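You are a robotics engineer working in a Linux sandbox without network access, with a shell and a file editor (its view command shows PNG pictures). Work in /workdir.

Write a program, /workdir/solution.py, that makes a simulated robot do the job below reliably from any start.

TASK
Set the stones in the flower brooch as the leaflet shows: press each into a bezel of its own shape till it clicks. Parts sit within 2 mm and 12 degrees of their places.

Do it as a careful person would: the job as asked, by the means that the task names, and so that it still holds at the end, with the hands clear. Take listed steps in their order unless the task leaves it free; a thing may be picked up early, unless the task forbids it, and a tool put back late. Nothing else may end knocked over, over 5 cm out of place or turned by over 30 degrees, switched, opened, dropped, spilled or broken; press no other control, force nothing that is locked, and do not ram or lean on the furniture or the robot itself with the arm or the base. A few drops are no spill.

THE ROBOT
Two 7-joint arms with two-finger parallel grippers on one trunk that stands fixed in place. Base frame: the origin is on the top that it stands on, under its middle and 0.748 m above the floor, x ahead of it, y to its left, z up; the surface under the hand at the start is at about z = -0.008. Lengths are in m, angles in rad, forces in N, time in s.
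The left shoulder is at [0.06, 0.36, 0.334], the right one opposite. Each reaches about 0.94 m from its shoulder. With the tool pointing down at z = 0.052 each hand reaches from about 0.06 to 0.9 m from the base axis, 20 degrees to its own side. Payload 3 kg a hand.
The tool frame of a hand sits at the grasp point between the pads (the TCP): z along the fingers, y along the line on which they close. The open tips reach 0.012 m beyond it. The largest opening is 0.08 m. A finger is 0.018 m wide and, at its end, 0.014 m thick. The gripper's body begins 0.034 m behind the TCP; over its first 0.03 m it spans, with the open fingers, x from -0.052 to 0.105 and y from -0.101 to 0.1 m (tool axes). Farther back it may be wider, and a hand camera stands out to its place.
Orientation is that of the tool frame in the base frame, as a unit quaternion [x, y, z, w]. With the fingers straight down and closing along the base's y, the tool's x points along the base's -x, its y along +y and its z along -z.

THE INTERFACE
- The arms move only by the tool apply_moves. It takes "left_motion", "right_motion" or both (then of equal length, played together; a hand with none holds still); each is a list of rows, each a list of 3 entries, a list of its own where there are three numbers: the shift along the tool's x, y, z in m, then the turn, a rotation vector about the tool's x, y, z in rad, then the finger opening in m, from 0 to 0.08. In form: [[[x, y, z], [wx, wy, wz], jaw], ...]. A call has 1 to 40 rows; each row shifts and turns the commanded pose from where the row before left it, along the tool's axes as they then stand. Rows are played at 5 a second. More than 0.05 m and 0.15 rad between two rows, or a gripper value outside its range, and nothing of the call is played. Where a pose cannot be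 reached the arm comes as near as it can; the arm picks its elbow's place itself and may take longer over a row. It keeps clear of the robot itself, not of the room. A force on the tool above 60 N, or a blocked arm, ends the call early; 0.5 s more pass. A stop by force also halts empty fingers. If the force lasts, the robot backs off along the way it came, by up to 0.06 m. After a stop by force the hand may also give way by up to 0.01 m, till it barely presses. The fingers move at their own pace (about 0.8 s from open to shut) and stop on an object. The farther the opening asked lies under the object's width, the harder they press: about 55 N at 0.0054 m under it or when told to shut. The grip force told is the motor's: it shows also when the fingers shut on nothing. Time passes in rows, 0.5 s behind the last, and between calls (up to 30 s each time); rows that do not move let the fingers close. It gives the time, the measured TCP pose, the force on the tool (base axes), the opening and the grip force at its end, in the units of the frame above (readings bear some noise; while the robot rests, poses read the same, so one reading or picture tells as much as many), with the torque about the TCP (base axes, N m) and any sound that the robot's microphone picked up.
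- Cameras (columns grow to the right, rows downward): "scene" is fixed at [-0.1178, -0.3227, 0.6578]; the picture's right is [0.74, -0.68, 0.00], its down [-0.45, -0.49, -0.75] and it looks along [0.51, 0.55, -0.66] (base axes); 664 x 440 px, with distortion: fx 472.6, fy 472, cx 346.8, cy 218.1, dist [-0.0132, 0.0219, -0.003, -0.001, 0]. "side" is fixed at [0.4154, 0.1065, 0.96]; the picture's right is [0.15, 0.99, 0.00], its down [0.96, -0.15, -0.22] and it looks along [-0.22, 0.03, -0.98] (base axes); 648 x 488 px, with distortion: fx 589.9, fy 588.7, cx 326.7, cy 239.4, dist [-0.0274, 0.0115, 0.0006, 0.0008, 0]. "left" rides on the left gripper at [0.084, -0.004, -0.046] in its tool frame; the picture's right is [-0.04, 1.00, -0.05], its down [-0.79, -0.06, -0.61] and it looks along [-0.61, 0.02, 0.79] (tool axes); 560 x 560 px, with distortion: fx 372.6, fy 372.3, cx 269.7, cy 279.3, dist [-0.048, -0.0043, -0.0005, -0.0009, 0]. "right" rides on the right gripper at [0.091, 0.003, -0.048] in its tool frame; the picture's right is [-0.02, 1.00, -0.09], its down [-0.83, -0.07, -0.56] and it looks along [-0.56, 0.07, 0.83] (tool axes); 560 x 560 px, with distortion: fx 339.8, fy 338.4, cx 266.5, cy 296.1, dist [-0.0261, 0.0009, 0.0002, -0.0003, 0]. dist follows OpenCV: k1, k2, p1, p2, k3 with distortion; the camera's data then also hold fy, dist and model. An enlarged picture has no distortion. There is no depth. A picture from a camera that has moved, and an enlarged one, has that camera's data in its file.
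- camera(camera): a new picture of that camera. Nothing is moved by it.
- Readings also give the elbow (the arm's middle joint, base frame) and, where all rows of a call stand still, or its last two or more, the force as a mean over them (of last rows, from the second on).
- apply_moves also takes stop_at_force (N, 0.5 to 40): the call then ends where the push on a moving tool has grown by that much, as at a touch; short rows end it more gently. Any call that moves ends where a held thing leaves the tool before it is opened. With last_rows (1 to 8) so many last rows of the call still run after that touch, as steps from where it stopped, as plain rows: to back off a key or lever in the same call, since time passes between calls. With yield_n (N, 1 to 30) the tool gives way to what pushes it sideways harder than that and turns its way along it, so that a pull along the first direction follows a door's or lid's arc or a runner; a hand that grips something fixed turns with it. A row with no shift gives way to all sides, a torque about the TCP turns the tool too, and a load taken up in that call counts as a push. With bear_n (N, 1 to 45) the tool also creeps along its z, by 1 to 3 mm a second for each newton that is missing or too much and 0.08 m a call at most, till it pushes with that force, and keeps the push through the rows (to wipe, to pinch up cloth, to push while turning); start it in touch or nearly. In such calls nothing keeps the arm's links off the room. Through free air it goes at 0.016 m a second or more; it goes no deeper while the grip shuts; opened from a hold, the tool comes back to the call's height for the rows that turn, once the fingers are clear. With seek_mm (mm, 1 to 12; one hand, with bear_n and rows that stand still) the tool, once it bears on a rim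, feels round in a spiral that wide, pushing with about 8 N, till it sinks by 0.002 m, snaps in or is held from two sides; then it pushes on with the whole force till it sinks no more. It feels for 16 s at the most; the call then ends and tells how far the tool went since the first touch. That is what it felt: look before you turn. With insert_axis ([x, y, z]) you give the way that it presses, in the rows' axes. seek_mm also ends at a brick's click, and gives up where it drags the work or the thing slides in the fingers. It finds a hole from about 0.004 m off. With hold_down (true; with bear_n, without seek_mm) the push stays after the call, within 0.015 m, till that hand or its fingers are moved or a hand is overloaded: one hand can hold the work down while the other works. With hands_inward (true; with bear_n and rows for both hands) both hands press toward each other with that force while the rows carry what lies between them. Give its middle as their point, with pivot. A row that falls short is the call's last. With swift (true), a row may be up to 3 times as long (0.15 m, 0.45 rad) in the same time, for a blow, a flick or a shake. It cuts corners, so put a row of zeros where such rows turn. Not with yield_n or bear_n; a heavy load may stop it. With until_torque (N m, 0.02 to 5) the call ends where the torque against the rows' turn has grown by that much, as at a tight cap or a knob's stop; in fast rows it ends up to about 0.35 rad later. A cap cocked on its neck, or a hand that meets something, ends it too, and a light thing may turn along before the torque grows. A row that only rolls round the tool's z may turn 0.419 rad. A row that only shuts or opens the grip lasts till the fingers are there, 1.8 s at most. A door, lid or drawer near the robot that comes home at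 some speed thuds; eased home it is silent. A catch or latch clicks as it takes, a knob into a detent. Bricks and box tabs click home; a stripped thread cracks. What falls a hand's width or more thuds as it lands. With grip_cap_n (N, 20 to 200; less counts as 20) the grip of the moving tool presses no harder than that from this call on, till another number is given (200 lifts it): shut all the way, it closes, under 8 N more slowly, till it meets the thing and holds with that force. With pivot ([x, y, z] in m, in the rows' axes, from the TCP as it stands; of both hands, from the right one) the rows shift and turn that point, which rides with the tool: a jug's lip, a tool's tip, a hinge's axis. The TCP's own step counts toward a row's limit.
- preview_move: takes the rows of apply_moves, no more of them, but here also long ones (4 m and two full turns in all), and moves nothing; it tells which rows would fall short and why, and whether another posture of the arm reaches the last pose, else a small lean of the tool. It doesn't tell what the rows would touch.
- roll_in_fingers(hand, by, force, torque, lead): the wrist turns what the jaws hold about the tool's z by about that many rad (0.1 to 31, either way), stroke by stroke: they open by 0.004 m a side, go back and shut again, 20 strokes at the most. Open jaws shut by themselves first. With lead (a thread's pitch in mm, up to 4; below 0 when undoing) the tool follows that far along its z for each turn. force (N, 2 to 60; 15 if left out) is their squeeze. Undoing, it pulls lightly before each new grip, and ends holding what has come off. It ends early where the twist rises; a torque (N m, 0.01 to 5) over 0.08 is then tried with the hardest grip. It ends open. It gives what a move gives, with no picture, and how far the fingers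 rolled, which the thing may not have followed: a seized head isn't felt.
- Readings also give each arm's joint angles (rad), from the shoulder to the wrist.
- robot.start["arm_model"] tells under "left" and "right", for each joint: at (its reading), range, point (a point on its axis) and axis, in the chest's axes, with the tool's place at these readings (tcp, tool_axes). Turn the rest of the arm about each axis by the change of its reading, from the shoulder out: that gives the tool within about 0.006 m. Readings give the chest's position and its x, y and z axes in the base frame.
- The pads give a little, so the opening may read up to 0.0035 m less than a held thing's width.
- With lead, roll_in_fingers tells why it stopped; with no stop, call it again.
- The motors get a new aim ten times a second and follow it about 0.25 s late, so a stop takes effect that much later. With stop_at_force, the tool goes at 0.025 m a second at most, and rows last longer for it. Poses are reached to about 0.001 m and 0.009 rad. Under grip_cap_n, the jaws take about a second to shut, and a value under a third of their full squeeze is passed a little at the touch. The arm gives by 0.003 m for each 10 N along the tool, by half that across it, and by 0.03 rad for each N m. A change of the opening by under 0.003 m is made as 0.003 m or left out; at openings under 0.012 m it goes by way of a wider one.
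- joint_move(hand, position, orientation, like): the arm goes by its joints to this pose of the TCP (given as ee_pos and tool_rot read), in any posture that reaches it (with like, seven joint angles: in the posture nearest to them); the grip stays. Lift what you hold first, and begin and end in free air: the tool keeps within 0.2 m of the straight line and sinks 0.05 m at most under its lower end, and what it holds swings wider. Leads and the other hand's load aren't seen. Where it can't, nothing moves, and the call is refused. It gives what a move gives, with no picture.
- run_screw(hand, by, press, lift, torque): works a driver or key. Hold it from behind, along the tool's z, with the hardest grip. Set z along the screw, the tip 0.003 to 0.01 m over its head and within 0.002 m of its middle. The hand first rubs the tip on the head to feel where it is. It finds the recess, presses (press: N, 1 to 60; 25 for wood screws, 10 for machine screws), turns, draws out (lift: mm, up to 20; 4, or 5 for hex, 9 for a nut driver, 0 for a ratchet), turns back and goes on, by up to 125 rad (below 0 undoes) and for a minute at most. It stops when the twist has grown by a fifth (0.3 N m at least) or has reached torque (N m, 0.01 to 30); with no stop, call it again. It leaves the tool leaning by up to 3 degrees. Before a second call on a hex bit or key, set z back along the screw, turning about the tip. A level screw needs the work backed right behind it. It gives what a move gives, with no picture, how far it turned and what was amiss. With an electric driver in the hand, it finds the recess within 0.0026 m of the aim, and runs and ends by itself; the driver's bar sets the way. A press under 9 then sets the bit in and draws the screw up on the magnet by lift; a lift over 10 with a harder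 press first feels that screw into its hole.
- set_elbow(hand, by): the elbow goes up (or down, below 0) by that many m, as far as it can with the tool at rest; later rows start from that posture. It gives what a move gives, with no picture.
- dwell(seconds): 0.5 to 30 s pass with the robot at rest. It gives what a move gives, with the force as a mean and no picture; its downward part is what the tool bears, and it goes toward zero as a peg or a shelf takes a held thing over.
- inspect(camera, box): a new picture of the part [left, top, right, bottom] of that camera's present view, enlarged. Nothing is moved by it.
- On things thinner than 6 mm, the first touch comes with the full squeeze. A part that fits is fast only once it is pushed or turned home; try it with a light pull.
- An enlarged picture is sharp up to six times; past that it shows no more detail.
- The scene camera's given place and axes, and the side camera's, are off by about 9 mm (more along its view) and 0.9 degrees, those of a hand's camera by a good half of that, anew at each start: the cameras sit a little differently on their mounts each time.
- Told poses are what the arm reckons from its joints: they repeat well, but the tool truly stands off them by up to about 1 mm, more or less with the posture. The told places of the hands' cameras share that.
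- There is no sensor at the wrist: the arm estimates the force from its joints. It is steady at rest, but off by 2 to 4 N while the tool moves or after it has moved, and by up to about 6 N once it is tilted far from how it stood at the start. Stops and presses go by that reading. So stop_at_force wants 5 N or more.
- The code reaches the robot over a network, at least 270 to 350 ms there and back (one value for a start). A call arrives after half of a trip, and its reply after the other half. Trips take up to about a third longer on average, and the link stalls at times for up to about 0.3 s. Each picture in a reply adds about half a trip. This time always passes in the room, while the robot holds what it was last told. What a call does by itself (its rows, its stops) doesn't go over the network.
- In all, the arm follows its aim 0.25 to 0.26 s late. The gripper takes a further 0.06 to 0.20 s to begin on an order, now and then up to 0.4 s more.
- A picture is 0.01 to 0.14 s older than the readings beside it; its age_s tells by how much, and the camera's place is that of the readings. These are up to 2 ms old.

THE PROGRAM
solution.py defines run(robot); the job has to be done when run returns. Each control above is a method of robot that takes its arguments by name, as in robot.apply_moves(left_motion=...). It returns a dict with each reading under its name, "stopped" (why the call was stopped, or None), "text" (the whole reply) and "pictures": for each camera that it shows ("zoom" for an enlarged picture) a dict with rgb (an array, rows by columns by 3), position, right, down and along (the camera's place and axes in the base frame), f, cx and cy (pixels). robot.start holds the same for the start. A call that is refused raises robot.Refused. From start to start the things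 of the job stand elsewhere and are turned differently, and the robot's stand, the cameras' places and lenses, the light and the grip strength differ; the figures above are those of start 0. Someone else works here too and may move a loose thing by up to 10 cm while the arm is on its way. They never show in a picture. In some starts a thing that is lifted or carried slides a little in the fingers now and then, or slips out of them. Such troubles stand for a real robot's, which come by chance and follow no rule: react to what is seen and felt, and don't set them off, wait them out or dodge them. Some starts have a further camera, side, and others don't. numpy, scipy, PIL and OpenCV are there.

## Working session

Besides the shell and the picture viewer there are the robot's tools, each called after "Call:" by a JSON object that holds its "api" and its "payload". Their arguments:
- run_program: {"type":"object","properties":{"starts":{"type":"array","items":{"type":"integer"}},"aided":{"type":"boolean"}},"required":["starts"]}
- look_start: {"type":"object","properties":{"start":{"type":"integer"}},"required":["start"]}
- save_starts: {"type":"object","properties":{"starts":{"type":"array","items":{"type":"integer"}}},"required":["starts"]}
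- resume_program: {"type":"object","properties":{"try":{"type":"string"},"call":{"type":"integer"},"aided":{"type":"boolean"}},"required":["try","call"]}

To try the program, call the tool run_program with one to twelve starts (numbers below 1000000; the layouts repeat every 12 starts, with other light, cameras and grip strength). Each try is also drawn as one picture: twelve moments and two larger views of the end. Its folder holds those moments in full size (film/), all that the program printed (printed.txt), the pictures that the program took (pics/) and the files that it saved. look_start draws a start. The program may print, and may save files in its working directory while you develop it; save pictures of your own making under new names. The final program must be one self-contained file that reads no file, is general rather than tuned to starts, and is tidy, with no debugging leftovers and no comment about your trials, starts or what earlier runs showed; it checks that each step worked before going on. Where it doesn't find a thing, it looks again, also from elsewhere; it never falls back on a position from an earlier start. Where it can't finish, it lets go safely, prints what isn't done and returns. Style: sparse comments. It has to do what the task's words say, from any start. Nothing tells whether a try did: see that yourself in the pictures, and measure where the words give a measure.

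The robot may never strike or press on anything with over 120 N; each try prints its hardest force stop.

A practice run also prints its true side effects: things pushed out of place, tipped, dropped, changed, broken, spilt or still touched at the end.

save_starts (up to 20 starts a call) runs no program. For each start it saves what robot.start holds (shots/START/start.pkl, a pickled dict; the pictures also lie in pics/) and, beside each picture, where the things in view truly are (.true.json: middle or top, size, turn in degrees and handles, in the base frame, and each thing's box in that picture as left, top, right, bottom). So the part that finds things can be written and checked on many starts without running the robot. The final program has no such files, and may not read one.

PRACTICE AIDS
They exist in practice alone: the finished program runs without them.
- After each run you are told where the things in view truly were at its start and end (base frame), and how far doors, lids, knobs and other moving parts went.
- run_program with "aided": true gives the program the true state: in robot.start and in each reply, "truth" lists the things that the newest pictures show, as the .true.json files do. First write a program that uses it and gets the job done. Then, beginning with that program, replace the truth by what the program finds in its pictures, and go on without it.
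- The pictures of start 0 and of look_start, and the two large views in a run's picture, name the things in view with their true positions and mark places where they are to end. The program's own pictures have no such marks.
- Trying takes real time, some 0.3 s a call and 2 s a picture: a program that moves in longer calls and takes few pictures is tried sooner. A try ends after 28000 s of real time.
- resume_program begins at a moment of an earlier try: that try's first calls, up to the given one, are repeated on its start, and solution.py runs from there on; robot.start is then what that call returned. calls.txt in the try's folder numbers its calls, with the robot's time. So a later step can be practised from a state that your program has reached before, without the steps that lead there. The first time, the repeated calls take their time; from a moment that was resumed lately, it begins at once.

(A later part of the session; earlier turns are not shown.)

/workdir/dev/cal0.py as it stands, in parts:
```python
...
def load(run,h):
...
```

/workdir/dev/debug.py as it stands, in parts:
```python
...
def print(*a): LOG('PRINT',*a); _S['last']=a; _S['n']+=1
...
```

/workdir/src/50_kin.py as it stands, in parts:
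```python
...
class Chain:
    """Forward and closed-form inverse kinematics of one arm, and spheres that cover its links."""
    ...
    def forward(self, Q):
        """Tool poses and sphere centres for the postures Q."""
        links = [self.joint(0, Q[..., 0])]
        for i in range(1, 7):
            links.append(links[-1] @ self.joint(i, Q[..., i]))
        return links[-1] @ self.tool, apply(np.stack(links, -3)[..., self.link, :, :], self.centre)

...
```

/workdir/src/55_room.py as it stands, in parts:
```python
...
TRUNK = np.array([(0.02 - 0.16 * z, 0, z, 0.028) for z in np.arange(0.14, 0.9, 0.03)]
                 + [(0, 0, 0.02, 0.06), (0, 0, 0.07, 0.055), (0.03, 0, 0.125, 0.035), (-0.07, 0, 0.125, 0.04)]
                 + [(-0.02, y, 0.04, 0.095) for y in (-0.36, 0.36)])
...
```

Call:
{"api": "run_program", "payload": {"starts": [0,1,2,3,4,5,6,7,8,9,10,11], "aided": true}}

```text
start 0: the program ran to its end; ended at 667 s after 387 calls; force stops 0; side effects: none; picture: runs/014_start0/film.png
truly, at the start (base frame, m): blue petal stone middle [0.447, 0.024, -0.003], turned -119.0 degrees; blue petal stone middle [0.103, 0.241, -0.003], turned -159.0 degrees; blue petal stone middle [0.351, -0.029, 0.009], turned -164.0 degrees; blue petal stone middle [0.418, 0.073, -0.003], turned -164.0 degrees; blue petal stone middle [0.349, 0.188, 0.009], turned 92.0 degrees; green leaf stone middle [0.356, 0.083, 0.009], turned -124.0 degrees; green leaf stone middle [0.365, 0.276, 0.009], turned -146.0 degrees; pink bud stone middle [0.218, 0.045, 0.009], turned 146.0 degrees; pink bud stone middle [0.107, -0.045, -0.003], turned -47.0 degrees; brooch pearl middle [0.215, 0.204, 0.011], turned -60.0 degrees; leaflet middle [0.579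, 0.139, 0.127], turned -87.0 degrees; pink tiara crystal middle [0.389, -0.178, 0.008], turned -46.0 degrees; green tiara crystal middle [0.393, -0.226, 0.008], turned -66.0 degrees; brooch frame middle [0.278, 0.115, 0.018], turned -86.0 degrees; round tiara pearl middle [0.303, -0.189, 0.009], turned -86.0 degrees; round tiara pearl middle [0.349, -0.23, 0.009], turned -86.0 degrees
truly, at the end (base frame, m): blue petal stone middle [0.447, 0.024, -0.003], turned -119.0 degrees; blue petal stone middle [0.103, 0.241, -0.003], turned -159.0 degrees; blue petal stone middle [0.351, -0.029, 0.009], turned -164.0 degrees; blue petal stone middle [0.418, 0.073, -0.003], turned -164.0 degrees; blue petal stone middle [0.349, 0.188, 0.009], turned 92.0 degrees; green leaf stone middle [0.356, 0.083, 0.009], turned -124.0 degrees; green leaf stone middle [0.365, 0.276, 0.009], turned -146.0 degrees; pink bud stone middle [0.218, 0.045, 0.009], turned 146.0 degrees; pink bud stone middle [0.107, -0.045, -0.003], turned -47.0 degrees; brooch pearl middle [0.27, -0.022, 0.011], turned 127.0 degrees; leaflet middle [0.648, -0.316, 0.127], turned -81.0 degrees; purple cloth middle [0.423, 0.726, 0.015], its own corners [[0.414, 0.737, -0.008], [0.392, 0.629, 0.004], [0.386, 0.68, 0.048], [0.488, 0.845, -0.008]], 26% lying open; green tiara crystal middle [0.393, -0.226, 0.008], turned -66.0 degrees; pink tiara crystal middle [0.389, -0.178, 0.008], turned -46.0 degrees; round tiara pearl middle [0.349, -0.23, 0.009], turned -86.0 degrees
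('not set: pearl, petal, petal, petal, petal, petal, leaf, leaf, bud, bud',) prints 2 views 157 cpu 158

start 1: the program ran to its end; ended at 502 s after 294 calls; force stops 0; side effects: none; picture: runs/014_start1/film.png
truly, at the start (base frame, m): blue petal stone middle [0.351, 0.158, 0.015], turned -39.0 degrees; blue petal stone middle [0.139, 0.19, 0.004], turned 51.0 degrees; blue petal stone middle [0.316, -0.072, 0.015], turned -95.0 degrees; blue petal stone middle [0.123, -0.084, 0.004], turned -60.0 degrees; blue petal stone middle [0.146, 0.108, 0.004], turned -90.0 degrees; green leaf stone middle [0.095, 0.069, 0.004], turned -114.0 degrees; green leaf stone middle [0.386, -0.054, 0.004], turned -92.0 degrees; pink bud stone middle [0.365, 0.014, 0.015], turned -142.0 degrees; pink bud stone middle [0.333, 0.261, 0.015], turned -16.0 degrees; brooch pearl middle [0.271, 0.339, 0.005], turned 166.0 degrees; leaflet middle [0.523, 0.131, 0.127], turned -96.0 degrees; purple cloth middle [0.51, 0.686, 0.022], its own corners [[0.502, 0.698, -0.001], [0.463, 0.595, 0.011], [0.465, 0.647, 0.055], [0.594, 0.792, -0.001]], 26% lying open; leaflet middle [0.56, -0.42, 0.127], turned -92.0 degrees; pink tiara crystal middle [0.322, -0.168, 0.015], turned -56.0 degrees; green tiara crystal middle [0.318, -0.216, 0.015], turned -76.0 degrees
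truly, at the end (base frame, m): blue petal stone middle [0.351, 0.158, 0.015], turned -39.0 degrees; blue petal stone middle [0.139, 0.19, 0.004], turned 51.0 degrees; blue petal stone middle [0.316, -0.072, 0.015], turned -95.0 degrees; blue petal stone middle [0.123, -0.084, 0.004], turned -60.0 degrees; blue petal stone middle [0.146, 0.108, 0.004], turned -90.0 degrees; green leaf stone middle [0.095, 0.069, 0.004], turned -114.0 degrees; green leaf stone middle [0.386, -0.054, 0.004], turned -92.0 degrees; pink bud stone middle [0.365, 0.014, 0.015], turned -142.0 degrees; pink bud stone middle [0.333, 0.261, 0.015], turned -16.0 degrees; brooch pearl middle [0.236, 0.292, 0.006], turned 129.0 degrees; leaflet middle [0.56, -0.42, 0.127], turned -92.0 degrees; purple cloth middle [0.51, 0.686, 0.022], its own corners [[0.502, 0.698, -0.001], [0.463, 0.595, 0.011], [0.465, 0.647, 0.055], [0.594, 0.792, -0.001]], 26% lying open; green tiara crystal middle [0.318, -0.216, 0.015], turned -76.0 degrees; pink tiara crystal middle [0.322, -0.168, 0.015], turned -56.0 degrees
('not set: pearl, petal, petal, petal, petal, petal, leaf, leaf, bud, bud',) prints 27 views 176 cpu 184

start 2: the program ran to its end; ended at 642 s after 375 calls; force stops 0; side effects: none; picture: runs/014_start2/film.png
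truly, at the start (base frame, m): blue petal stone middle [0.23, 0.081, 0.012], turned 5.0 degrees; blue petal stone middle [0.365, 0.25, 0.012], turned -140.0 degrees; blue petal stone middle [0.396, 0.046, 0.012], turned 40.0 degrees; blue petal stone middle [0.173, 0.034, 0.0], turned 23.0 degrees; blue petal stone middle [0.403, 0.24, 0.012], turned 159.0 degrees; green leaf stone middle [0.078, 0.103, 0.0], turned -107.0 degrees; green leaf stone middle [0.37, 0.164, 0.012], turned -169.0 degrees; pink bud stone middle [0.065, 0.209, 0.0], turned 35.0 degrees; pink bud stone middle [0.163, 0.188, 0.0], turned -154.0 degrees; brooch pearl middle [0.33, 0.387, 0.001], turned 2.0 degrees; leaflet middle [0.632, 0.162, 0.125], turned -85.0 degrees; leaflet middle [0.656, -0.285, 0.125], turned -78.0 degrees; pink tiara crystal middle [0.393, -0.138, 0.011], turned -38.0 degrees; green tiara crystal middle [0.403, -0.184, 0.011], turned -58.0 degrees; round tiara pearl middle [0.361, -0.194, 0.012], turned -78.0 degrees; round tiara pearl middle [0.31, -0.16, 0.012], turned -78.0 degrees
truly, at the end (base frame, m): blue petal stone middle [0.23, 0.081, 0.012], turned 5.0 degrees; blue petal stone middle [0.365, 0.25, 0.012], turned -140.0 degrees; blue petal stone middle [0.396, 0.046, 0.012], turned 40.0 degrees; blue petal stone middle [0.173, 0.034, 0.0], turned 23.0 degrees; blue petal stone middle [0.403, 0.24, 0.012], turned 159.0 degrees; green leaf stone middle [0.078, 0.103, 0.0], turned -107.0 degrees; green leaf stone middle [0.37, 0.164, 0.012], turned -169.0 degrees; pink bud stone middle [0.065, 0.209, 0.0], turned 35.0 degrees; pink bud stone middle [0.163, 0.188, 0.0], turned -154.0 degrees; brooch pearl middle [0.344, -0.023, 0.013], turned 103.0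 degrees; leaflet middle [0.656, -0.285, 0.125], turned -78.0 degrees; purple cloth middle [0.433, 0.727, 0.018], its own corners [[0.423, 0.737, -0.005], [0.403, 0.629, 0.007], [0.395, 0.681, 0.051], [0.497, 0.846, -0.005]], 26% lying open; green tiara crystal middle [0.403, -0.184, 0.011], turned -58.0 degrees; round tiara pearl middle [0.361, -0.194, 0.012], turned -78.0 degrees; pink tiara crystal middle [0.393, -0.138, 0.011], turned -38.0 degrees; blue project board middle [0.367, -0.312, 0.004], turned -78.0 degrees
('not set: pearl, petal, petal, petal, petal, petal, leaf, leaf, bud, bud',) prints 2 views 145 cpu 147

start 3: the program ran to its end; ended at 589 s after 364 calls; force stops 0; side effects: none; picture: runs/014_start3/film.png
truly, at the start (base frame, m): blue petal stone middle [0.208, -0.054, 0.015], turned -48.0 degrees; blue petal stone middle [0.206, 0.219, 0.002], turned -53.0 degrees; blue petal stone middle [0.423, 0.212, 0.015], turned -19.0 degrees; blue petal stone middle [0.295, -0.075, 0.015], turned -161.0 degrees; blue petal stone middle [0.115, 0.099, 0.002], turned 146.0 degrees; green leaf stone middle [0.342, -0.092, 0.015], turned 109.0 degrees; green leaf stone middle [0.086, 0.146, 0.002], turned 140.0 degrees; pink bud stone middle [0.397, 0.229, 0.015], turned 141.0 degrees; pink bud stone middle [0.437, 0.057, 0.002], turned -27.0 degrees; brooch pearl middle [0.2, 0.139, 0.004], turned -48.0 degrees; leaflet middle [0.572, 0.078, 0.132], turned -93.0 degrees; leaflet middle [0.603, -0.365, 0.132], turned -94.0 degrees; purple cloth middle [0.519, 0.686, 0.02], its own corners [[0.511, 0.697, -0.003], [0.474, 0.594, 0.009], [0.474, 0.646, 0.053], [0.6, 0.794, -0.003]], 26% lying open; pink tiara crystal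 middle [0.387, -0.185, 0.013], turned -54.0 degrees
truly, at the end (base frame, m): blue petal stone middle [0.268, 0.115, 0.032], turned -23.0 degrees; blue petal stone middle [0.294, 0.13, 0.032], turned -96.0 degrees; blue petal stone middle [0.275, 0.085, 0.032], turned 48.0 degrees; blue petal stone middle [0.317, 0.11, 0.032], turned -167.0 degrees; blue petal stone middle [0.305, 0.082, 0.032], turned 121.0 degrees; green leaf stone middle [0.305, 0.046, 0.032], turned 134.0 degrees; green leaf stone middle [0.268, 0.049, 0.032], turned 34.0 degrees; pink bud stone middle [0.297, 0.02, 0.032], turned 144.0 degrees; pink bud stone middle [0.271, 0.023, 0.032], turned 114.0 degrees; brooch pearl middle [0.292, 0.104, 0.033], turned -50.0 degrees; leaflet middle [0.603, -0.365, 0.132], turned -94.0 degrees; green tiara crystal middle [0.384, -0.232, 0.013], turned -74.0 degrees; pink tiara crystal middle [0.387, -0.185, 0.013], turned -54.0 degrees; purple cloth middle [0.519, 0.686, 0.02], its own corners [[0.511, 0.697, -0.003], [0.474, 0.594, 0.009], [0.474, 0.646, 0.053], [0.6, 0.794, -0.003]], 26% lying open; round tiara pearl middle [0.34, -0.23, 0.014], turned -94.0 degrees
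('all stones are set',) prints 3 views 102 cpu 72

start 4: the program ran to its end; ended at 1599 s after 968 calls; force stops 0; side effects: none; picture: runs/014_start4/film.png
truly, at the start (base frame, m): blue petal stone middle [0.186, 0.172, -0.003], turned -63.0 degrees; blue petal stone middle [0.431, 0.159, 0.01], turned 98.0 degrees; blue petal stone middle [0.491, -0.101, -0.003], turned -33.0 degrees; blue petal stone middle [0.164, 0.009, -0.003], turned 55.0 degrees; blue petal stone middle [0.411, -0.039, 0.01], turned 114.0 degrees; green leaf stone middle [0.475, 0.161, -0.003], turned -113.0 degrees; green leaf stone middle [0.189, 0.093, -0.003], turned -68.0 degrees; pink bud stone middle [0.452, 0.023, -0.003], turned -115.0 degrees; pink bud stone middle [0.425, 0.117, 0.01], turned 26.0 degrees; brooch pearl middle [0.421, 0.248, 0.011], turned -137.0 degrees; leaflet middle [0.606, 0.185, 0.121], turned -96.0 degrees; leaflet middle [0.599, -0.361, 0.121], turned -95.0 degrees; pink tiara crystal middle [0.369, -0.158, 0.008], turned -62.0 degrees; green tiara crystal middle [0.359, -0.207, 0.008], turned -82.0 degrees; round tiara pearl middle [0.314, -0.198, 0.01], turned -102.0 degrees; round tiara pearl middle [0.28, -0.144, 0.01], turned -102.0 degrees
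truly, at the end (base frame, m): blue petal stone middle [0.344, 0.156, 0.026], turned -169.0 degrees; blue petal stone middle [0.3, 0.132, 0.026], turned 47.0 degrees; blue petal stone middle [0.322, 0.178, 0.026], turned -97.0 degrees; blue petal stone middle [0.294, 0.163, 0.026], turned -25.0 degrees; blue petal stone middle [0.331, 0.128, 0.026], turned 118.0 degrees; green leaf stone middle [0.34, -0.016, 0.01], turned -180.0 degrees; green leaf stone middle [0.264, -0.005, 0.01], turned 20.0 degrees; pink bud stone middle [0.452, 0.023, -0.003], turned -115.0 degrees; pink bud stone middle [0.425, 0.118, 0.01], turned 26.0 degrees; brooch pearl middle [0.318, 0.152, 0.028], turned -144.0 degrees; leaflet middle [0.599, -0.361, 0.121], turned -95.0 degrees; green tiara crystal middle [0.359, -0.207, 0.008], turned -82.0 degrees; pink tiara crystal middle [0.369, -0.158, 0.008], turned -62.0 degrees
('not set: leaf, leaf, bud, bud',) prints 4 views 327 cpu 246

start 5: the program ran to its end; ended at 729 s after 409 calls; force stops 0; side effects: none; picture: runs/014_start5/film.png
truly, at the start (base frame, m): blue petal stone middle [0.49, 0.156, 0.005], turned -98.0 degrees; blue petal stone middle [0.279, 0.549, 0.005], turned -173.0 degrees; blue petal stone middle [0.446, 0.057, 0.005], turned -116.0 degrees; blue petal stone middle [0.23, 0.426, 0.005], turned 123.0 degrees; blue petal stone middle [0.319, 0.087, 0.005], turned 140.0 degrees; green leaf stone middle [0.165, 0.237, 0.005], turned 45.0 degrees; green leaf stone middle [0.483, 0.429, 0.017], turned -163.0 degrees; pink bud stone middle [0.22, 0.283, 0.005], turned 169.0 degrees; pink bud stone middle [0.256, 0.385, 0.005], turned 168.0 degrees; brooch pearl middle [0.385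, 0.378, 0.018], turned -59.0 degrees; leaflet middle [0.596, -0.207, 0.135], turned -103.0 degrees; pink tiara crystal middle [0.376, 0.025, 0.017], turned -63.0 degrees; green tiara crystal middle [0.365, -0.024, 0.017], turned -83.0 degrees; round tiara pearl middle [0.32, -0.014, 0.018], turned -103.0 degrees; brooch frame middle [0.347, 0.292, 0.025], turned -103.0 degrees; leaflet middle [0.675, 0.282, 0.135], turned -107.0 degrees
truly, at the end (base frame, m): blue petal stone middle [0.49, 0.156, 0.005], turned -98.0 degrees; blue petal stone middle [0.279, 0.549, 0.005], turned -173.0 degrees; blue petal stone middle [0.446, 0.057, 0.005], turned -116.0 degrees; blue petal stone middle [0.23, 0.426, 0.005], turned 123.0 degrees; blue petal stone middle [0.319, 0.087, 0.005], turned 140.0 degrees; green leaf stone middle [0.165, 0.237, 0.005], turned 45.0 degrees; green leaf stone middle [0.483, 0.429, 0.017], turned -163.0 degrees; pink bud stone middle [0.22, 0.283, 0.005], turned 169.0 degrees; pink bud stone middle [0.256, 0.385, 0.005], turned 168.0 degrees; brooch pearl middle [0.3, 0.161, 0.018], turned 136.0 degrees; leaflet middle [0.596, -0.207, 0.135], turned -103.0 degrees
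('not set: pearl, petal, petal, petal, petal, petal, leaf, leaf, bud, bud',) prints 1 views 167 cpu 167

start 6: the program ran to its end; ended at 841 s after 469 calls; force stops 0; side effects: none; picture: runs/014_start6/film.png
truly, at the start (base frame, m): blue petal stone middle [0.491, 0.199, -0.002], turned -37.0 degrees; blue petal stone middle [0.196, 0.34, -0.002], turned 137.0 degrees; blue petal stone middle [0.25, 0.181, 0.009], turned -164.0 degrees; blue petal stone middle [0.429, 0.366, 0.009], turned -143.0 degrees; blue petal stone middle [0.479, 0.125, -0.002], turned -8.0 degrees; green leaf stone middle [0.493, 0.244, -0.002], turned -9.0 degrees; green leaf stone middle [0.362, 0.164, 0.009], turned 44.0 degrees; pink bud stone middle [0.178, 0.2, -0.002], turned 160.0 degrees; pink bud stone middle [0.088, 0.153, -0.002], turned 80.0 degrees; brooch pearl middle [0.488, 0.295, -0.001], turned -37.0 degrees; leaflet middle [0.653, 0.286, 0.128], turned -96.0 degrees; leaflet middle [0.636, -0.202, 0.128], turned -90.0 degrees; pink tiara crystal middle [0.335, -0.008, 0.009], turned -43.0 degrees; green tiara crystal middle [0.341, -0.057, 0.009], turned -63.0 degrees; brooch frame middle [0.319, 0.265, 0.018], turned -92.0 degrees; black project board middle [0.338, 0.265, 0.005], turned -92.0 degrees
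truly, at the end (base frame, m): blue petal stone middle [0.296, 0.3, 0.025], turned -19.0 degrees; blue petal stone middle [0.334, 0.271, 0.025], turned 125.0 degrees; blue petal stone middle [0.321, 0.316, 0.025], turned -91.0 degrees; blue petal stone middle [0.344, 0.298, 0.025], turned -163.0 degrees; blue petal stone middle [0.305, 0.272, 0.025], turned 53.0 degrees; green leaf stone middle [0.301, 0.238, 0.025], turned 39.0 degrees; green leaf stone middle [0.336, 0.237, 0.025], turned -41.0 degrees; pink bud stone middle [0.305, 0.213, 0.025], turned 150.0 degrees; pink bud stone middle [0.331, 0.212, 0.025], turned 29.0 degrees; brooch pearl middle [0.32, 0.291, 0.027], turned -38.0 degrees; leaflet middle [0.636, -0.202, 0.128], turned -90.0 degrees; large blue tiara crystal middle [0.376, -0.295, 0.01], turned -23.0 degrees
('all stones are set',) prints 12 views 129 cpu 116

start 7: the program ran to its end; ended at 739 s after 418 calls; force stops 0; side effects: none; picture: runs/014_start7/film.png
truly, at the start (base frame, m): blue petal stone middle [0.096, 0.111, 0.002], turned -175.0 degrees; blue petal stone middle [0.017, 0.148, 0.002], turned 80.0 degrees; blue petal stone middle [0.354, 0.056, 0.014], turned -157.0 degrees; blue petal stone middle [0.291, 0.275, 0.002], turned -6.0 degrees; blue petal stone middle [0.11, 0.157, 0.002], turned -89.0 degrees; green leaf stone middle [0.387, 0.016, 0.014], turned 9.0 degrees; green leaf stone middle [0.368, 0.14, 0.014], turned 85.0 degrees; pink bud stone middle [0.462, 0.231, 0.002], turned -4.0 degrees; pink bud stone middle [0.357, -0.068, 0.014], turned -82.0 degrees; brooch pearl middle [0.151, 0.125, 0.003], turned 140.0 degrees; leaflet middle [0.631, -0.336, 0.129], turned -89.0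 degrees; leaflet middle [0.611, 0.101, 0.129], turned -86.0 degrees; pink tiara crystal middle [0.446, -0.233, 0.014], turned -70.0 degrees; green tiara crystal middle [0.429, -0.28, 0.014], turned -90.0 degrees; purple cloth middle [0.453, 0.703, 0.02], its own corners [[0.444, 0.714, -0.002], [0.417, 0.608, 0.009], [0.413, 0.66, 0.053], [0.525, 0.818, -0.002]], 26% lying open; round tiara pearl middle [0.386, -0.264, 0.015], turned -110.0 degrees
truly, at the end (base frame, m): blue petal stone middle [0.293, 0.075, 0.029], turned 126.0 degrees; blue petal stone middle [0.256, 0.103, 0.029], turned -18.0 degrees; blue petal stone middle [0.302, 0.102, 0.029], turned -163.0 degrees; blue petal stone middle [0.265, 0.076, 0.029], turned 53.0 degrees; blue petal stone middle [0.279, 0.119, 0.029], turned -91.0 degrees; green leaf stone middle [0.261, 0.043, 0.029], turned 39.0 degrees; green leaf stone middle [0.295, 0.042, 0.029], turned 138.0 degrees; pink bud stone middle [0.265, 0.019, 0.029], turned 120.0 degrees; pink bud stone middle [0.29, 0.019, 0.029], turned -31.0 degrees; brooch pearl middle [0.279, 0.095, 0.03], turned 109.0 degrees; leaflet middle [0.631, -0.336, 0.129], turned -89.0 degrees; pink tiara crystal middle [0.446, -0.233, 0.014], turned -70.0 degrees; purple cloth middle [0.453, 0.703, 0.02], its own corners [[0.444, 0.714, -0.002], [0.417, 0.608, 0.009], [0.413, 0.66, 0.053], [0.525, 0.818, -0.002]], 26% lying open; green tiara crystal middle [0.429, -0.28, 0.014], turned -90.0 degrees; round tiara pearl middle [0.386, -0.264, 0.015], turned -110.0 degrees; round tiara pearl middle [0.36, -0.206, 0.015], turned -110.0 degrees
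('all stones are set',) prints 7 views 107 cpu 105

start 8: the program ran to its end; ended at 618 s after 374 calls; force stops 0; side effects: none; picture: runs/014_start8/film.png
truly, at the start (base frame, m): blue petal stone middle [0.354, 0.114, 0.017], turned -46.0 degrees; blue petal stone middle [0.293, 0.285, 0.017], turned -175.0 degrees; blue petal stone middle [0.32, 0.214, 0.017], turned 53.0 degrees; blue petal stone middle [0.187, -0.059, 0.017], turned 148.0 degrees; blue petal stone middle [0.087, 0.197, 0.005], turned 107.0 degrees; green leaf stone middle [0.168, 0.124, 0.017], turned -42.0 degrees; green leaf stone middle [0.225, -0.037, 0.017], turned 110.0 degrees; pink bud stone middle [0.098, 0.063, 0.005], turned -43.0 degrees; pink bud stone middle [0.265, -0.089, 0.005], turned 166.0 degrees; brooch pearl middle [0.305, 0.04, 0.018], turned -55.0 degrees; leaflet middle [0.55, 0.17, 0.128], turned -88.0 degrees; purple cloth middle [0.462, 0.72, 0.023], its own corners [[0.453, 0.731, 0.0], [0.419, 0.627, 0.012], [0.418, 0.679, 0.056], [0.541, 0.83, 0.0]], 26% lying open; pink tiara crystal middle [0.309, -0.143, 0.016], turned -53.0 degrees; black project board middle [0.259, 0.12, 0.013], turned -93.0 degrees; brooch frame middle [0.24, 0.119, 0.025], turned -93.0 degrees; green tiara crystal middle [0.307, -0.191, 0.016], turned -73.0 degrees
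truly, at the end (base frame, m): blue petal stone middle [0.354, 0.114, 0.017], turned -46.0 degrees; blue petal stone middle [0.293, 0.285, 0.017], turned -175.0 degrees; blue petal stone middle [0.32, 0.214, 0.017], turned 53.0 degrees; blue petal stone middle [0.187, -0.059, 0.017], turned 148.0 degrees; blue petal stone middle [0.087, 0.197, 0.005], turned 107.0 degrees; green leaf stone middle [0.168, 0.124, 0.017], turned -42.0 degrees; green leaf stone middle [0.225, -0.037, 0.017], turned 110.0 degrees; pink bud stone middle [0.098, 0.063, 0.005], turned -43.0 degrees; pink bud stone middle [0.265, -0.089, 0.005], turned 166.0 degrees; brooch pearl middle [0.288, -0.026, 0.018], turned 31.0 degrees; leaflet middle [0.565, -0.355, 0.128], turned -94.0 degrees; purple cloth middle [0.462, 0.72, 0.023], its own corners [[0.453, 0.731, 0.0], [0.419, 0.627, 0.012], [0.418, 0.679, 0.056], [0.541, 0.83, 0.0]], 26% lying open
('not set: pearl, petal, petal, petal, petal, petal, leaf, leaf, bud, bud',) prints 1 views 134 cpu 141

start 9: the program ran to its end; ended at 784 s after 505 calls; force stops 0; side effects: none; picture: runs/014_start9/film.png
truly, at the start (base frame, m): blue petal stone middle [0.379, 0.054, 0.014], turned 122.0 degrees; blue petal stone middle [0.49, 0.163, 0.001], turned 46.0 degrees; blue petal stone middle [0.466, 0.067, 0.001], turned 26.0 degrees; blue petal stone middle [0.424, 0.008, 0.014], turned 76.0 degrees; blue petal stone middle [0.328, 0.209, 0.014], turned 9.0 degrees; green leaf stone middle [0.484, 0.12, 0.001], turned 136.0 degrees; green leaf stone middle [0.193, 0.255, 0.001], turned 17.0 degrees; pink bud stone middle [0.393, 0.0, 0.014], turned 41.0 degrees; pink bud stone middle [0.397, 0.148, 0.014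], turned 22.0 degrees; brooch pearl middle [0.458, 0.259, 0.016], turned 168.0 degrees; leaflet middle [0.622, 0.094, 0.131], turned -99.0 degrees; pink tiara crystal middle [0.368, -0.157, 0.012], turned -58.0 degrees; brooch frame middle [0.319, 0.105, 0.023], turned -98.0 degrees; green tiara crystal middle [0.362, -0.204, 0.012], turned -78.0 degrees; black project board middle [0.34, 0.104, 0.01], turned -98.0 degrees; round tiara pearl middle [0.283, -0.15, 0.013], turned -98.0 degrees
truly, at the end (base frame, m): blue petal stone middle [0.335, 0.109, 0.031], turned 119.0 degrees; blue petal stone middle [0.326, 0.159, 0.031], turned -97.0 degrees; blue petal stone middle [0.348, 0.138, 0.031], turned -170.0 degrees; blue petal stone middle [0.304, 0.114, 0.031], turned 47.0 degrees; blue petal stone middle [0.298, 0.144, 0.031], turned -25.0 degrees; green leaf stone middle [0.333, 0.073, 0.031], turned 132.0 degrees; green leaf stone middle [0.296, 0.078, 0.031], turned 33.0 degrees; pink bud stone middle [0.297, 0.051, 0.031], turned 53.0 degrees; pink bud stone middle [0.325, 0.047, 0.031], turned 82.0 degrees; brooch pearl middle [0.322, 0.133, 0.032], turned 162.0 degrees; leaflet middle [0.575, -0.367, 0.131], turned -91.0 degrees; green tiara crystal middle [0.362, -0.204, 0.012], turned -78.0 degrees; pink tiara crystal middle [0.368, -0.157, 0.012], turned -58.0 degrees
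('all stones are set',) prints 12 views 120 cpu 92

start 10: the program ran to its end; ended at 596 s after 354 calls; force stops 0; side effects: none; picture: runs/014_start10/film.png
truly, at the start (base frame, m): blue petal stone middle [0.28, 0.397, 0.01], turned 148.0 degrees; blue petal stone middle [0.392, 0.561, -0.002], turned -68.0 degrees; blue petal stone middle [0.344, 0.147, 0.01], turned -32.0 degrees; blue petal stone middle [0.459, 0.334, 0.01], turned 103.0 degrees; blue petal stone middle [0.263, 0.235, 0.01], turned 91.0 degrees; green leaf stone middle [0.405, 0.471, 0.01], turned 75.0 degrees; green leaf stone middle [0.182, 0.158, -0.002], turned 109.0 degrees; pink bud stone middle [0.381, 0.395, 0.01], turned 159.0 degrees; pink bud stone middle [0.484, 0.188, -0.002], turned 3.0 degrees; brooch pearl middle [0.273, 0.334, 0.011], turned -177.0 degrees; leaflet middle [0.569, -0.153, 0.129], turned -108.0 degrees; brooch frame middle [0.338, 0.306, 0.018], turned -104.0 degrees; black project board middle [0.357, 0.303, 0.006], turned -104.0 degrees; pink tiara crystal middle [0.376, 0.051, 0.01], turned -62.0 degrees; green tiara crystal middle [0.366, 0.002, 0.01], turned -82.0 degrees; round tiara pearl middle [0.321, 0.011, 0.011], turned -102.0 degrees
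truly, at the end (base frame, m): blue petal stone middle [0.323, 0.344, 0.026], turned -32.0 degrees; blue petal stone middle [0.368, 0.333, 0.026], turned -176.0 degrees; blue petal stone middle [0.325, 0.315, 0.026], turned 40.0 degrees; blue petal stone middle [0.353, 0.308, 0.026], turned 112.0 degrees; blue petal stone middle [0.35, 0.355, 0.026], turned -104.0 degrees; green leaf stone middle [0.315, 0.283, 0.026], turned 26.0 degrees; green leaf stone middle [0.348, 0.275, 0.026], turned 126.0 degrees; pink bud stone middle [0.338, 0.253, 0.026], turned 167.0 degrees; pink bud stone middle [0.313, 0.259, 0.026], turned 137.0 degrees; brooch pearl middle [0.344, 0.331, 0.027], turned 168.0 degrees; leaflet middle [0.569, -0.153, 0.129], turned -108.0 degrees; large blue tiara crystal middle [0.318, -0.236, 0.011], turned -42.0 degrees
('all stones are set',) prints 3 views 111 cpu 68

start 11: the program ran to its end; ended at 651 s after 380 calls; force stops 0; side effects: none; picture: runs/014_start11/film.png
truly, at the start (base frame, m): blue petal stone middle [0.303, -0.044, 0.015], turned -75.0 degrees; blue petal stone middle [0.07, 0.053, 0.002], turned -15.0 degrees; blue petal stone middle [0.367, -0.06, 0.015], turned 85.0 degrees; blue petal stone middle [0.284, 0.241, 0.015], turned 29.0 degrees; blue petal stone middle [0.111, 0.194, 0.002], turned -90.0 degrees; green leaf stone middle [0.229, -0.11, 0.015], turned 178.0 degrees; green leaf stone middle [0.338, 0.11, 0.015], turned 50.0 degrees; pink bud stone middle [0.345, 0.083, 0.015], turned 87.0 degrees; pink bud stone middle [0.218, 0.222, 0.015], turned -105.0 degrees; brooch pearl middle [0.305, 0.319, 0.004], turned -160.0 degrees; pink tiara crystal middle [0.405, -0.166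, 0.012], turned -32.0 degrees; green tiara crystal middle [0.42, -0.211, 0.012], turned -52.0 degrees; leaflet middle [0.682, -0.258, 0.129], turned -77.0 degrees; leaflet middle [0.525, 0.229, 0.129], turned -87.0 degrees; round tiara pearl middle [0.378, -0.226, 0.013], turned -72.0 degrees; round tiara pearl middle [0.323, -0.196, 0.013], turned -72.0 degrees
truly, at the end (base frame, m): blue petal stone middle [0.303, -0.044, 0.015], turned -75.0 degrees; blue petal stone middle [0.07, 0.053, 0.002], turned -15.0 degrees; blue petal stone middle [0.367, -0.06, 0.015], turned 85.0 degrees; blue petal stone middle [0.284, 0.241, 0.015], turned 29.0 degrees; blue petal stone middle [0.111, 0.194, 0.002], turned -90.0 degrees; green leaf stone middle [0.229, -0.11, 0.015], turned 178.0 degrees; green leaf stone middle [0.338, 0.11, 0.015], turned 50.0 degrees; pink bud stone middle [0.345, 0.083, 0.015], turned 87.0 degrees; pink bud stone middle [0.218, 0.222, 0.015], turned -105.0 degrees; brooch pearl middle [0.258, -0.064, 0.016], turned 145.0 degrees; leaflet middle [0.682, -0.258, 0.129], turned -77.0 degrees; purple cloth middle [0.292, 0.721, 0.019], its own corners [[0.28, 0.73, -0.003], [0.276, 0.62, 0.008], [0.261, 0.67, 0.052], [0.337, 0.849, -0.003]], 26% lying open; green tiara crystal middle [0.42, -0.211, 0.012], turned -52.0 degrees; round tiara pearl middle [0.378, -0.226, 0.013], turned -72.0 degrees; pink tiara crystal middle [0.405, -0.166, 0.012], turned -32.0 degrees; green tiara crystal middle [0.332, -0.24, 0.012], turned -32.0 degrees
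('not set: pearl, petal, petal, petal, petal, petal, leaf, leaf, bud, bud',) prints 1 views 136 cpu 151
```

```bash
cd /workdir; grep -v ' rec v\[[0-9]*\] ' runs/014_start0/log.txt | sed -n '5,26p' | cut -c1-170; for s in 0 1 2 3 4 5 6 7 8 9 10 11; do grep mount runs/014_start$s/log.txt | tail -1 | grep -o 's[01]\.[0-9]* share....'; done | xargs; grep -h REFUSED runs/014_*/log.txt | wc -l
```

```text
   41 mount [-3.01 -4.84  0.63] [-2.72 -2.22  1.05] [277.94 116.32  18.83] s1.0373 share0.93 [0.0499, 0.0499, 0.02]
   41 leaflets 892 [array([486., 143.,   2., 478.]), array([ 548., -290.,    7.,  378.])]
   49   block v13 [ 0.35  0.23  0.03 -0.22 -1.07  0.56] 1.0
   49 SURVEY 1 [('leaf', 0.53), ('bud', 0.97), ('pearl', 0.63), ('pearl', 0.67), ('petal', 0.88), ('leaf', 0.58), ('petal', 0.57), ('petal', 0.52), ('leaf', 0.51), ('peta
   96   block v50 [-0.08 -0.05 -0.01 -0.9   0.76 -0.1 ] 1.0
   96 SURVEY 2 [('leaf', 0.67), ('bud', 0.52), ('leaf', 0.76), ('bud', 0.49), ('petal', 0.53), ('petal', 0.79), ('pearl', 0.78), ('petal', 0.74), ('bud', 0.72), ('petal',
  183   rec v[116, 117] pearl [214.8 204.9  10.8] yaw1 tilt0 q0.96 / petal t1 0.44 petal t0 0.43 | TRUE brooch pearl [215. 204.  11.] -60.0 0
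  183 EXAMINED pearl [214.8 204.9  10.8] yaw1 tilt0 q0.96
  183 GRASP ('right', '[214.8 204.9  20.8] yaw121 lean-0 roll-0', 'w15.5', False, 'c0.0') cpu1.7
  194   fit pick v118 pearl [214.9 204.6  10.7] yaw2 tilt0 q0.60 d(tool) [0.3 0.  0.1] | TRUE brooch pearl [215. 204.  11.] -60.0 0
  200 PICKED w 0.0125 short [-0.4  0.  -0.5] q [ 1.09  0.55  0.2   2.07 -0.21  0.54 -0.67]
  200 SETDOWN [270.7 -21.   20.7] yaw100 lean-2 roll0 pearl [270.7 -20.9  11.1] yaw-20 tilt2 q0.00
  217   rec v[119, 120] pearl [269.8 -20.6  10.4] yaw-1 tilt0 q0.89 / pearl t87 0.48 petal t0 0.38 | TRUE brooch pearl [270. -21.  11.] -81.0 0
  217 EXAMINED pearl [269.8 -20.6  10.4] yaw-1 tilt0 q0.89
  217 GRASP ('right', '[269.8 -20.6  20.4] yaw119 lean-0 roll-0', 'w15.5', False, 'c0.0') cpu3.5
  229   fit pick v121 pearl [270.  -20.7  10.6] yaw-1 tilt0 q0.97 d(tool) [ 0.1 -0.1 -0.3] | TRUE brooch pearl [270. -21.  11.] -81.0 0
  236 PICKED w 0.0125 short [-0.1  0.  -0.3] q [ 0.8   0.2   0.18  2.71 -0.16  0.23 -0.95]
  236 SETDOWN [270.7 -21.   20.7] yaw80 lean0 roll0 pearl [270.7 -20.9  10.9] yaw-40 tilt0 q0.00
  253   rec v[122, 123] pearl [270.8 -19.6  10.5] yaw2 tilt0 q0.89 / pearl t91 0.45 pearl t95 0.44 | TRUE brooch pearl [271. -20.  11.] -120.0 0
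  253 EXAMINED pearl [270.8 -19.6  10.5] yaw2 tilt0 q0.89
  253 GRASP ('right', '[270.8 -19.7  20.6] yaw-178 lean-0 roll-0', 'w15.6', False, 'c0.0') cpu3.5
  264   fit pick v124 pearl [271.1 -19.6  10.6] yaw3 tilt0 q0.95 d(tool) [ 0.4 -0.  -0.1] | TRUE brooch pearl [271. -20.  11.] -120.0 0
s1.0373 share0.93 s0.9411 share0.94 s0.9847 share0.94 s1.0396 share0.93 s1.0468 share0.93 s0.9677 share0.95 s0.9897 share0.93 s0.9502 share0.93 s0.9787 share0.90 s1.0566 share0.94 s0.9702 share0.94 s1.0846 share0.92
126
```

```bash
cd /workdir && for s in 0 1 2 3 4 5 6 7 8 9 10 11; do echo "== $s"; grep -h PRINT runs/014_start$s/log.txt | cut -c13-90 | sort | uniq -c; done; grep -h REFUSED runs/014_*/log.txt | awk '{print $3}' | sort | uniq -c; grep -c REFUSED runs/014_*/log.txt | xargs;  grep -h '  !' runs/014_*/log.txt | sed 's/ F \[.*//' | cut -c7- | sort | uniq -c
```

```text
== 0
      1 not set: pearl, petal, petal, petal, petal, petal, leaf, leaf, bud, bud
      1 pearl: no stone lies where one was expected
== 1
      1 not set: pearl, petal, petal, petal, petal, petal, leaf, leaf, bud, bud
      6 pearl: a pose is out of reach
     14 pearl: no stone lies where one was expected
      6 pearl: the stone can't be taken where it lies
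== 2
      1 not set: pearl, petal, petal, petal, petal, petal, leaf, leaf, bud, bud
      1 pearl: no stone lies where one was expected
== 3
      1 all stones are set
      1 leaf: a pose is out of reach
      1 petal: a pose is out of reach
== 4
      1 not set: leaf, leaf, bud, bud
      2 petal: no stone lies where one was expected
      1 petal: the stone is no longer under the hand
== 5
      1 not set: pearl, petal, petal, petal, petal, petal, leaf, leaf, bud, bud
== 6
      1 all stones are set
      4 bud: a pose is out of reach
      1 bud: no stone lies where one was expected
      1 bud: the stone is no longer under the hand
      5 petal: a pose is out of reach
== 7
      1 all stones are set
      2 petal: a move was refused: it found no way there; nothing moved
      3 petal: a pose is out of reach
      1 petal: the stone has shifted in the fingers
== 8
      1 not set: pearl, petal, petal, petal, petal, petal, leaf, leaf, bud, bud
== 9
      1 all stones are set
     11 leaf: a pose is out of reach
== 10
      1 all stones are set
      1 bud: no stone lies where one was expected
      1 bud: the stone is no longer under the hand
== 11
      1 not set: pearl, petal, petal, petal, petal, petal, leaf, leaf, bud, bud
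     16 left
    110 right
runs/014_start0/log.txt:0 runs/014_start1/log.txt:21 runs/014_start10/log.txt:2 runs/014_start11/log.txt:0 runs/014_start2/log.txt:0 runs/014_start3/log.txt:8 runs/014_start4/log.txt:0 runs/014_start5/log.txt:0 runs/014_start6/log.txt:34 runs/014_start7/log.txt:14 runs/014_start8/log.txt:0 runs/014_start9/log.txt:47
      3   ! left F-stop snap
     17   ! right F-stop None
     39   ! right F-stop snap
     14   ! right None snap
```

```bash
cd /workdir && cat > dev/jumps.py <<'E'
import glob,pickle,sys
for f in sorted(glob.glob('/workdir/src/*.py')): exec(compile(open(f).read(),f,'exec'))
np.set_printoptions(precision=2,suppress=True,linewidth=220)
ROWS=[]
for r in sorted(glob.glob('/workdir/runs/%s_*/jumps.pkl'%sys.argv[1])):
    st,J=pickle.load(open(r,'rb')); C={s:Chain(st,s) for s in('left','right')}
    for side,qr,ql,g,ref in J:
        c=C[side]; o=C['left' if side=='right' else 'right']; q,qo=(qr,ql) if side=='right' else (ql,qr)
        Q=np.linspace(q,g,40); T,P=c.forward(Q); Po=o.forward(qo)[1]
        D=np.linalg.norm(P[:,6:,None]-Po[None,None],axis=-1)-c.radius[6:,None]-o.radius
        i=np.unravel_index(D.argmin(),D.shape)
        Dt=np.linalg.norm(P[:,6:,None]-TRUNK[None,None,:,:3],axis=-1)-c.radius[6:,None]-TRUNK[:,3]
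        it=np.unravel_index(Dt.argmin(),Dt.shape)
        Do=np.linalg.norm(P[:,15:,None]-P[:,None,:9],axis=-1)-c.radius[15:,None]-c.radius[:9]
        ROWS.append(dict(run=r.split('/')[-2],side=side,ref=ref,d=D.min()*1e3,i=(i[0],i[1]+6,i[2]),d0=D[0].min()*1e3,d1=D[-1].min()*1e3,dt=Dt.min()*1e3,it=(it[0],it[1]+6,it[2]),do=Do.min()*1e3,p=T[-1,:3,3]*1e3,q=q,g=g,qo=qo,c=c,o=o))
if __name__=='__main__':
    ok=[r for r in ROWS if not r['ref']]; no=[r for r in ROWS if r['ref']]
    print(len(ok),len(no),{r['ref'] for r in no})
    for k in('d','dt','do'): print(k,'ok',np.percentile([r[k] for r in ok],[0,.5,1,2,5,10,50]),'no',np.percentile([r[k] for r in no],[0,10,25,50,75,90,100]))
    for r in no[::max(1,len(no)//20)]: print(r['run'],r['side'],'d %.0f %.0f %.0f'%(r['d0'],r['d'],r['d1']),[int(x) for x in r['i']],'dt %.0f'%r['dt'],[int(x) for x in r['it']],'do %.0f'%r['do'],r['p'].round(),'%.2f'%np.abs(r['g']-r['q']).max())
E
python dev/jumps.py 014
```

```text
1775 126 {'it found no way there; nothing moved'}
d ok [ 10.02  12.15  13.92  16.11  22.92  37.58 218.87] no [ 11.4   13.58  19.57  23.75  29.07  60.01 430.16]
dt ok [ 12.02  13.47  14.17  14.63  21.85  72.66 126.48] no [ 12.68  23.3   50.35  72.07  89.42 108.69 180.9 ]
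do ok [ 17.18  35.08  49.71 114.14 148.75 166.62 244.17] no [ 36.24  74.4  282.25 343.13 352.7  365.89 379.28]
014_start1 right d 307 13 13 [39, 15, 3] dt 109 [39, 22, 31] do 353 [243. 287. 100.] 0.84
014_start1 right d 11 11 18 [0, 15, 3] dt 89 [39, 20, 31] do 365 [237. 293.  70.] 1.90
014_start1 left d 253 68 68 [39, 23, 1] dt 14 [31, 16, 7] do 48 [  26. -123.  100.] 1.43
014_start1 left d 190 48 48 [39, 15, 5] dt 26 [27, 22, 28] do 76 [  -4. -131.  100.] 1.82
014_start3 right d 211 32 32 [39, 22, 1] dt 77 [39, 10, 13] do 278 [205. 220.  70.] 1.65
014_start3 right d 107 29 29 [39, 22, 1] dt 40 [39, 15, 4] do 271 [129. 172.  70.] 0.98
014_start6 right d 21 21 27 [0, 15, 3] dt 86 [39, 22, 31] do 366 [200. 336.  64.] 0.88
014_start6 right d 31 11 11 [39, 23, 1] dt 78 [39, 23, 31] do 367 [241. 362.  64.] 1.50
014_start6 right d 19 17 25 [10, 15, 3] dt 90 [39, 20, 31] do 379 [196. 340.  64.] 0.34
014_start6 right d 54 32 32 [39, 22, 1] dt 50 [0, 15, 4] do 294 [169. 198.  76.] 0.50
014_start6 right d 38 27 27 [39, 20, 1] dt 54 [39, 13, 8] do 336 [178. 200.  64.] 0.36
014_start7 right d 40 25 26 [23, 17, 3] dt 25 [37, 15, 5] do 246 [ 69. 177.  98.] 0.52
014_start7 left d 336 283 283 [39, 16, 5] dt 14 [39, 16, 6] do 36 [-36. 141.  87.] 1.46
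014_start7 right d 34 28 190 [4, 22, 1] dt 27 [0, 20, 28] do 326 [325. 208.  68.] 0.49
014_start9 right d 39 26 26 [39, 22, 1] dt 85 [39, 22, 31] do 347 [210. 235.  76.] 0.56
014_start9 right d 37 20 20 [39, 22, 1] dt 70 [39, 22, 31] do 350 [194. 255.  69.] 0.61
014_start9 right d 51 23 24 [35, 20, 1] dt 87 [39, 20, 31] do 350 [208. 243.  84.] 0.92
014_start9 right d 37 24 30 [24, 20, 1] dt 92 [27, 20, 31] do 349 [211. 237. 103.] 0.68
014_start9 right d 42 17 31 [23, 20, 1] dt 87 [20, 20, 31] do 355 [205. 241.  82.] 1.21
014_start9 right d 35 23 23 [39, 15, 3] dt 57 [39, 10, 12] do 357 [232. 261.  71.] 1.00
014_start9 right d 53 20 20 [39, 20, 1] dt 64 [39, 20, 31] do 323 [169. 212.  69.] 0.25
```

```bash
cd /workdir && cat > tmp/j.py <<'E'
import sys; sys.argv=['','014']; sys.path.insert(0,'dev')
from jumps import *
def G(r):
    c,o=r['c'],r['o']; P=c.forward(r['g'])[1]; Po=o.forward(r['qo'])[1]
    return (np.linalg.norm(P[:,None]-Po[None],axis=-1)-c.radius[:,None]-o.radius)*1e3
ok=np.array([G(r) for r in ROWS if not r['ref']]); N=[r for r in ROWS if r['ref']]; no=np.array([G(r) for r in N])
m=ok.min(0); print(np.c_[np.arange(9,24),m[9:,:9]].round().astype(int))
viol=(m-no)[:,9:].reshape(len(no),-1); viol[no[:,9:].reshape(len(no),-1)>70]=-99
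from collections import Counter
print(Counter([(int(v.argmax()//24+9),int(v.argmax()%24)) if v.max()>0 else None for v in viol]))
for r,v in zip(N,viol):
    if v.max()<=0: print(r['run'][4:],r['side'],'d %.0f %.0f %.0f'%(r['d0'],r['d'],r['d1']),[int(x) for x in r['i']],'dt %.0f'%r['dt'],[int(x) for x in r['it']],'do %.0f'%r['do'],r['p'].round(),'%.2f'%np.abs(r['g']-r['q']).max())
E
python tmp/j.py | head -70
```

```text
[[  9 426 400 371 287 353 347 320 305 299]
 [ 10 378 352 321 229 292 350 270 264 267]
 [ 11 366 328 285 180 245 309 224 215 213]
 [ 12 304 266 224 131 193 249 173 169 179]
 [ 13 234 193 147  58 117 177 137 162 185]
 [ 14 172 131  89  15  64 121 113 137 168]
 [ 15 112  78  39  12  36  76 105 136 132]
 [ 16 136 117  81  45  71 114  86 113 152]
 [ 17 142  89  35  15  22  42  36  72 109]
 [ 18 112  67  29  21  45  56  78 112 138]
 [ 19  86  57  39  45  81  61 126 145 156]
 [ 20  32  36  28  51  85 112 153 168 196]
 [ 21  61  64  68  89 111 104 165 178 203]
 [ 22  23  34  36  80  91  53 182 203 225]
 [ 23  34  24  31  71  50  59 145 176 186]]
Counter({(20, 1): 42, (22, 1): 30, None: 20, (22, 2): 10, (21, 1): 6, (23, 1): 6, (23, 2): 6, (15, 5): 4, (17, 1): 2})
start1 left d 253 68 68 [39, 23, 1] dt 14 [31, 16, 7] do 48 [  26. -123.  100.] 1.43
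start1 left d 228 68 68 [39, 23, 1] dt 24 [39, 16, 5] do 72 [  26. -123.  100.] 1.37
start1 left d 228 68 68 [39, 23, 1] dt 33 [32, 16, 6] do 72 [  26. -123.  100.] 1.49
start1 left d 228 138 138 [39, 17, 10] dt 22 [39, 16, 11] do 72 [134.  43. 278.] 0.34
start1 left d 286 62 62 [38, 23, 1] dt 16 [39, 16, 5] do 39 [  -4. -131.  100.] 1.77
start1 right d 262 16 16 [39, 15, 3] dt 133 [39, 10, 10] do 318 [332. 353. 150.] 1.01
start10 left d 418 360 360 [39, 16, 22] dt 165 [39, 23, 31] do 50 [315. 282.  64.] 0.56
start10 left d 418 358 358 [39, 16, 22] dt 165 [39, 23, 31] do 50 [315. 282.  64.] 0.75
start6 left d 431 430 430 [39, 17, 22] dt 181 [39, 23, 31] do 62 [348. 298.  64.] 0.71
start6 left d 431 430 430 [39, 17, 22] dt 181 [39, 23, 31] do 66 [348. 298.  64.] 0.91
start6 left d 429 427 430 [19, 17, 22] dt 181 [39, 23, 31] do 73 [348. 298.  64.] 0.66
start6 left d 429 427 430 [21, 17, 22] dt 181 [39, 23, 31] do 78 [348. 298.  64.] 0.83
start6 right d 28 28 33 [9, 20, 2] dt 110 [23, 20, 31] do 347 [213. 353. 122.] 0.22
start7 left d 336 283 283 [39, 16, 5] dt 14 [39, 16, 6] do 36 [-36. 141.  87.] 1.46
start7 left d 336 283 288 [31, 16, 5] dt 13 [35, 16, 5] do 36 [ 16. 144.  68.] 0.99
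start7 right d 34 28 190 [4, 22, 1] dt 27 [0, 20, 28] do 326 [325. 208.  68.] 0.49
start9 right d 39 34 34 [32, 22, 1] dt 100 [38, 22, 31] do 347 [217. 230.  92.] 0.37
start9 right d 37 33 37 [10, 22, 1] dt 89 [21, 22, 31] do 350 [194. 255.  69.] 1.12
start9 right d 42 20 24 [24, 20, 2] dt 94 [16, 20, 31] do 357 [209. 247. 110.] 1.02
start9 right d 34 19 30 [22, 22, 1] dt 88 [15, 22, 31] do 361 [241. 286.  88.] 1.01
```

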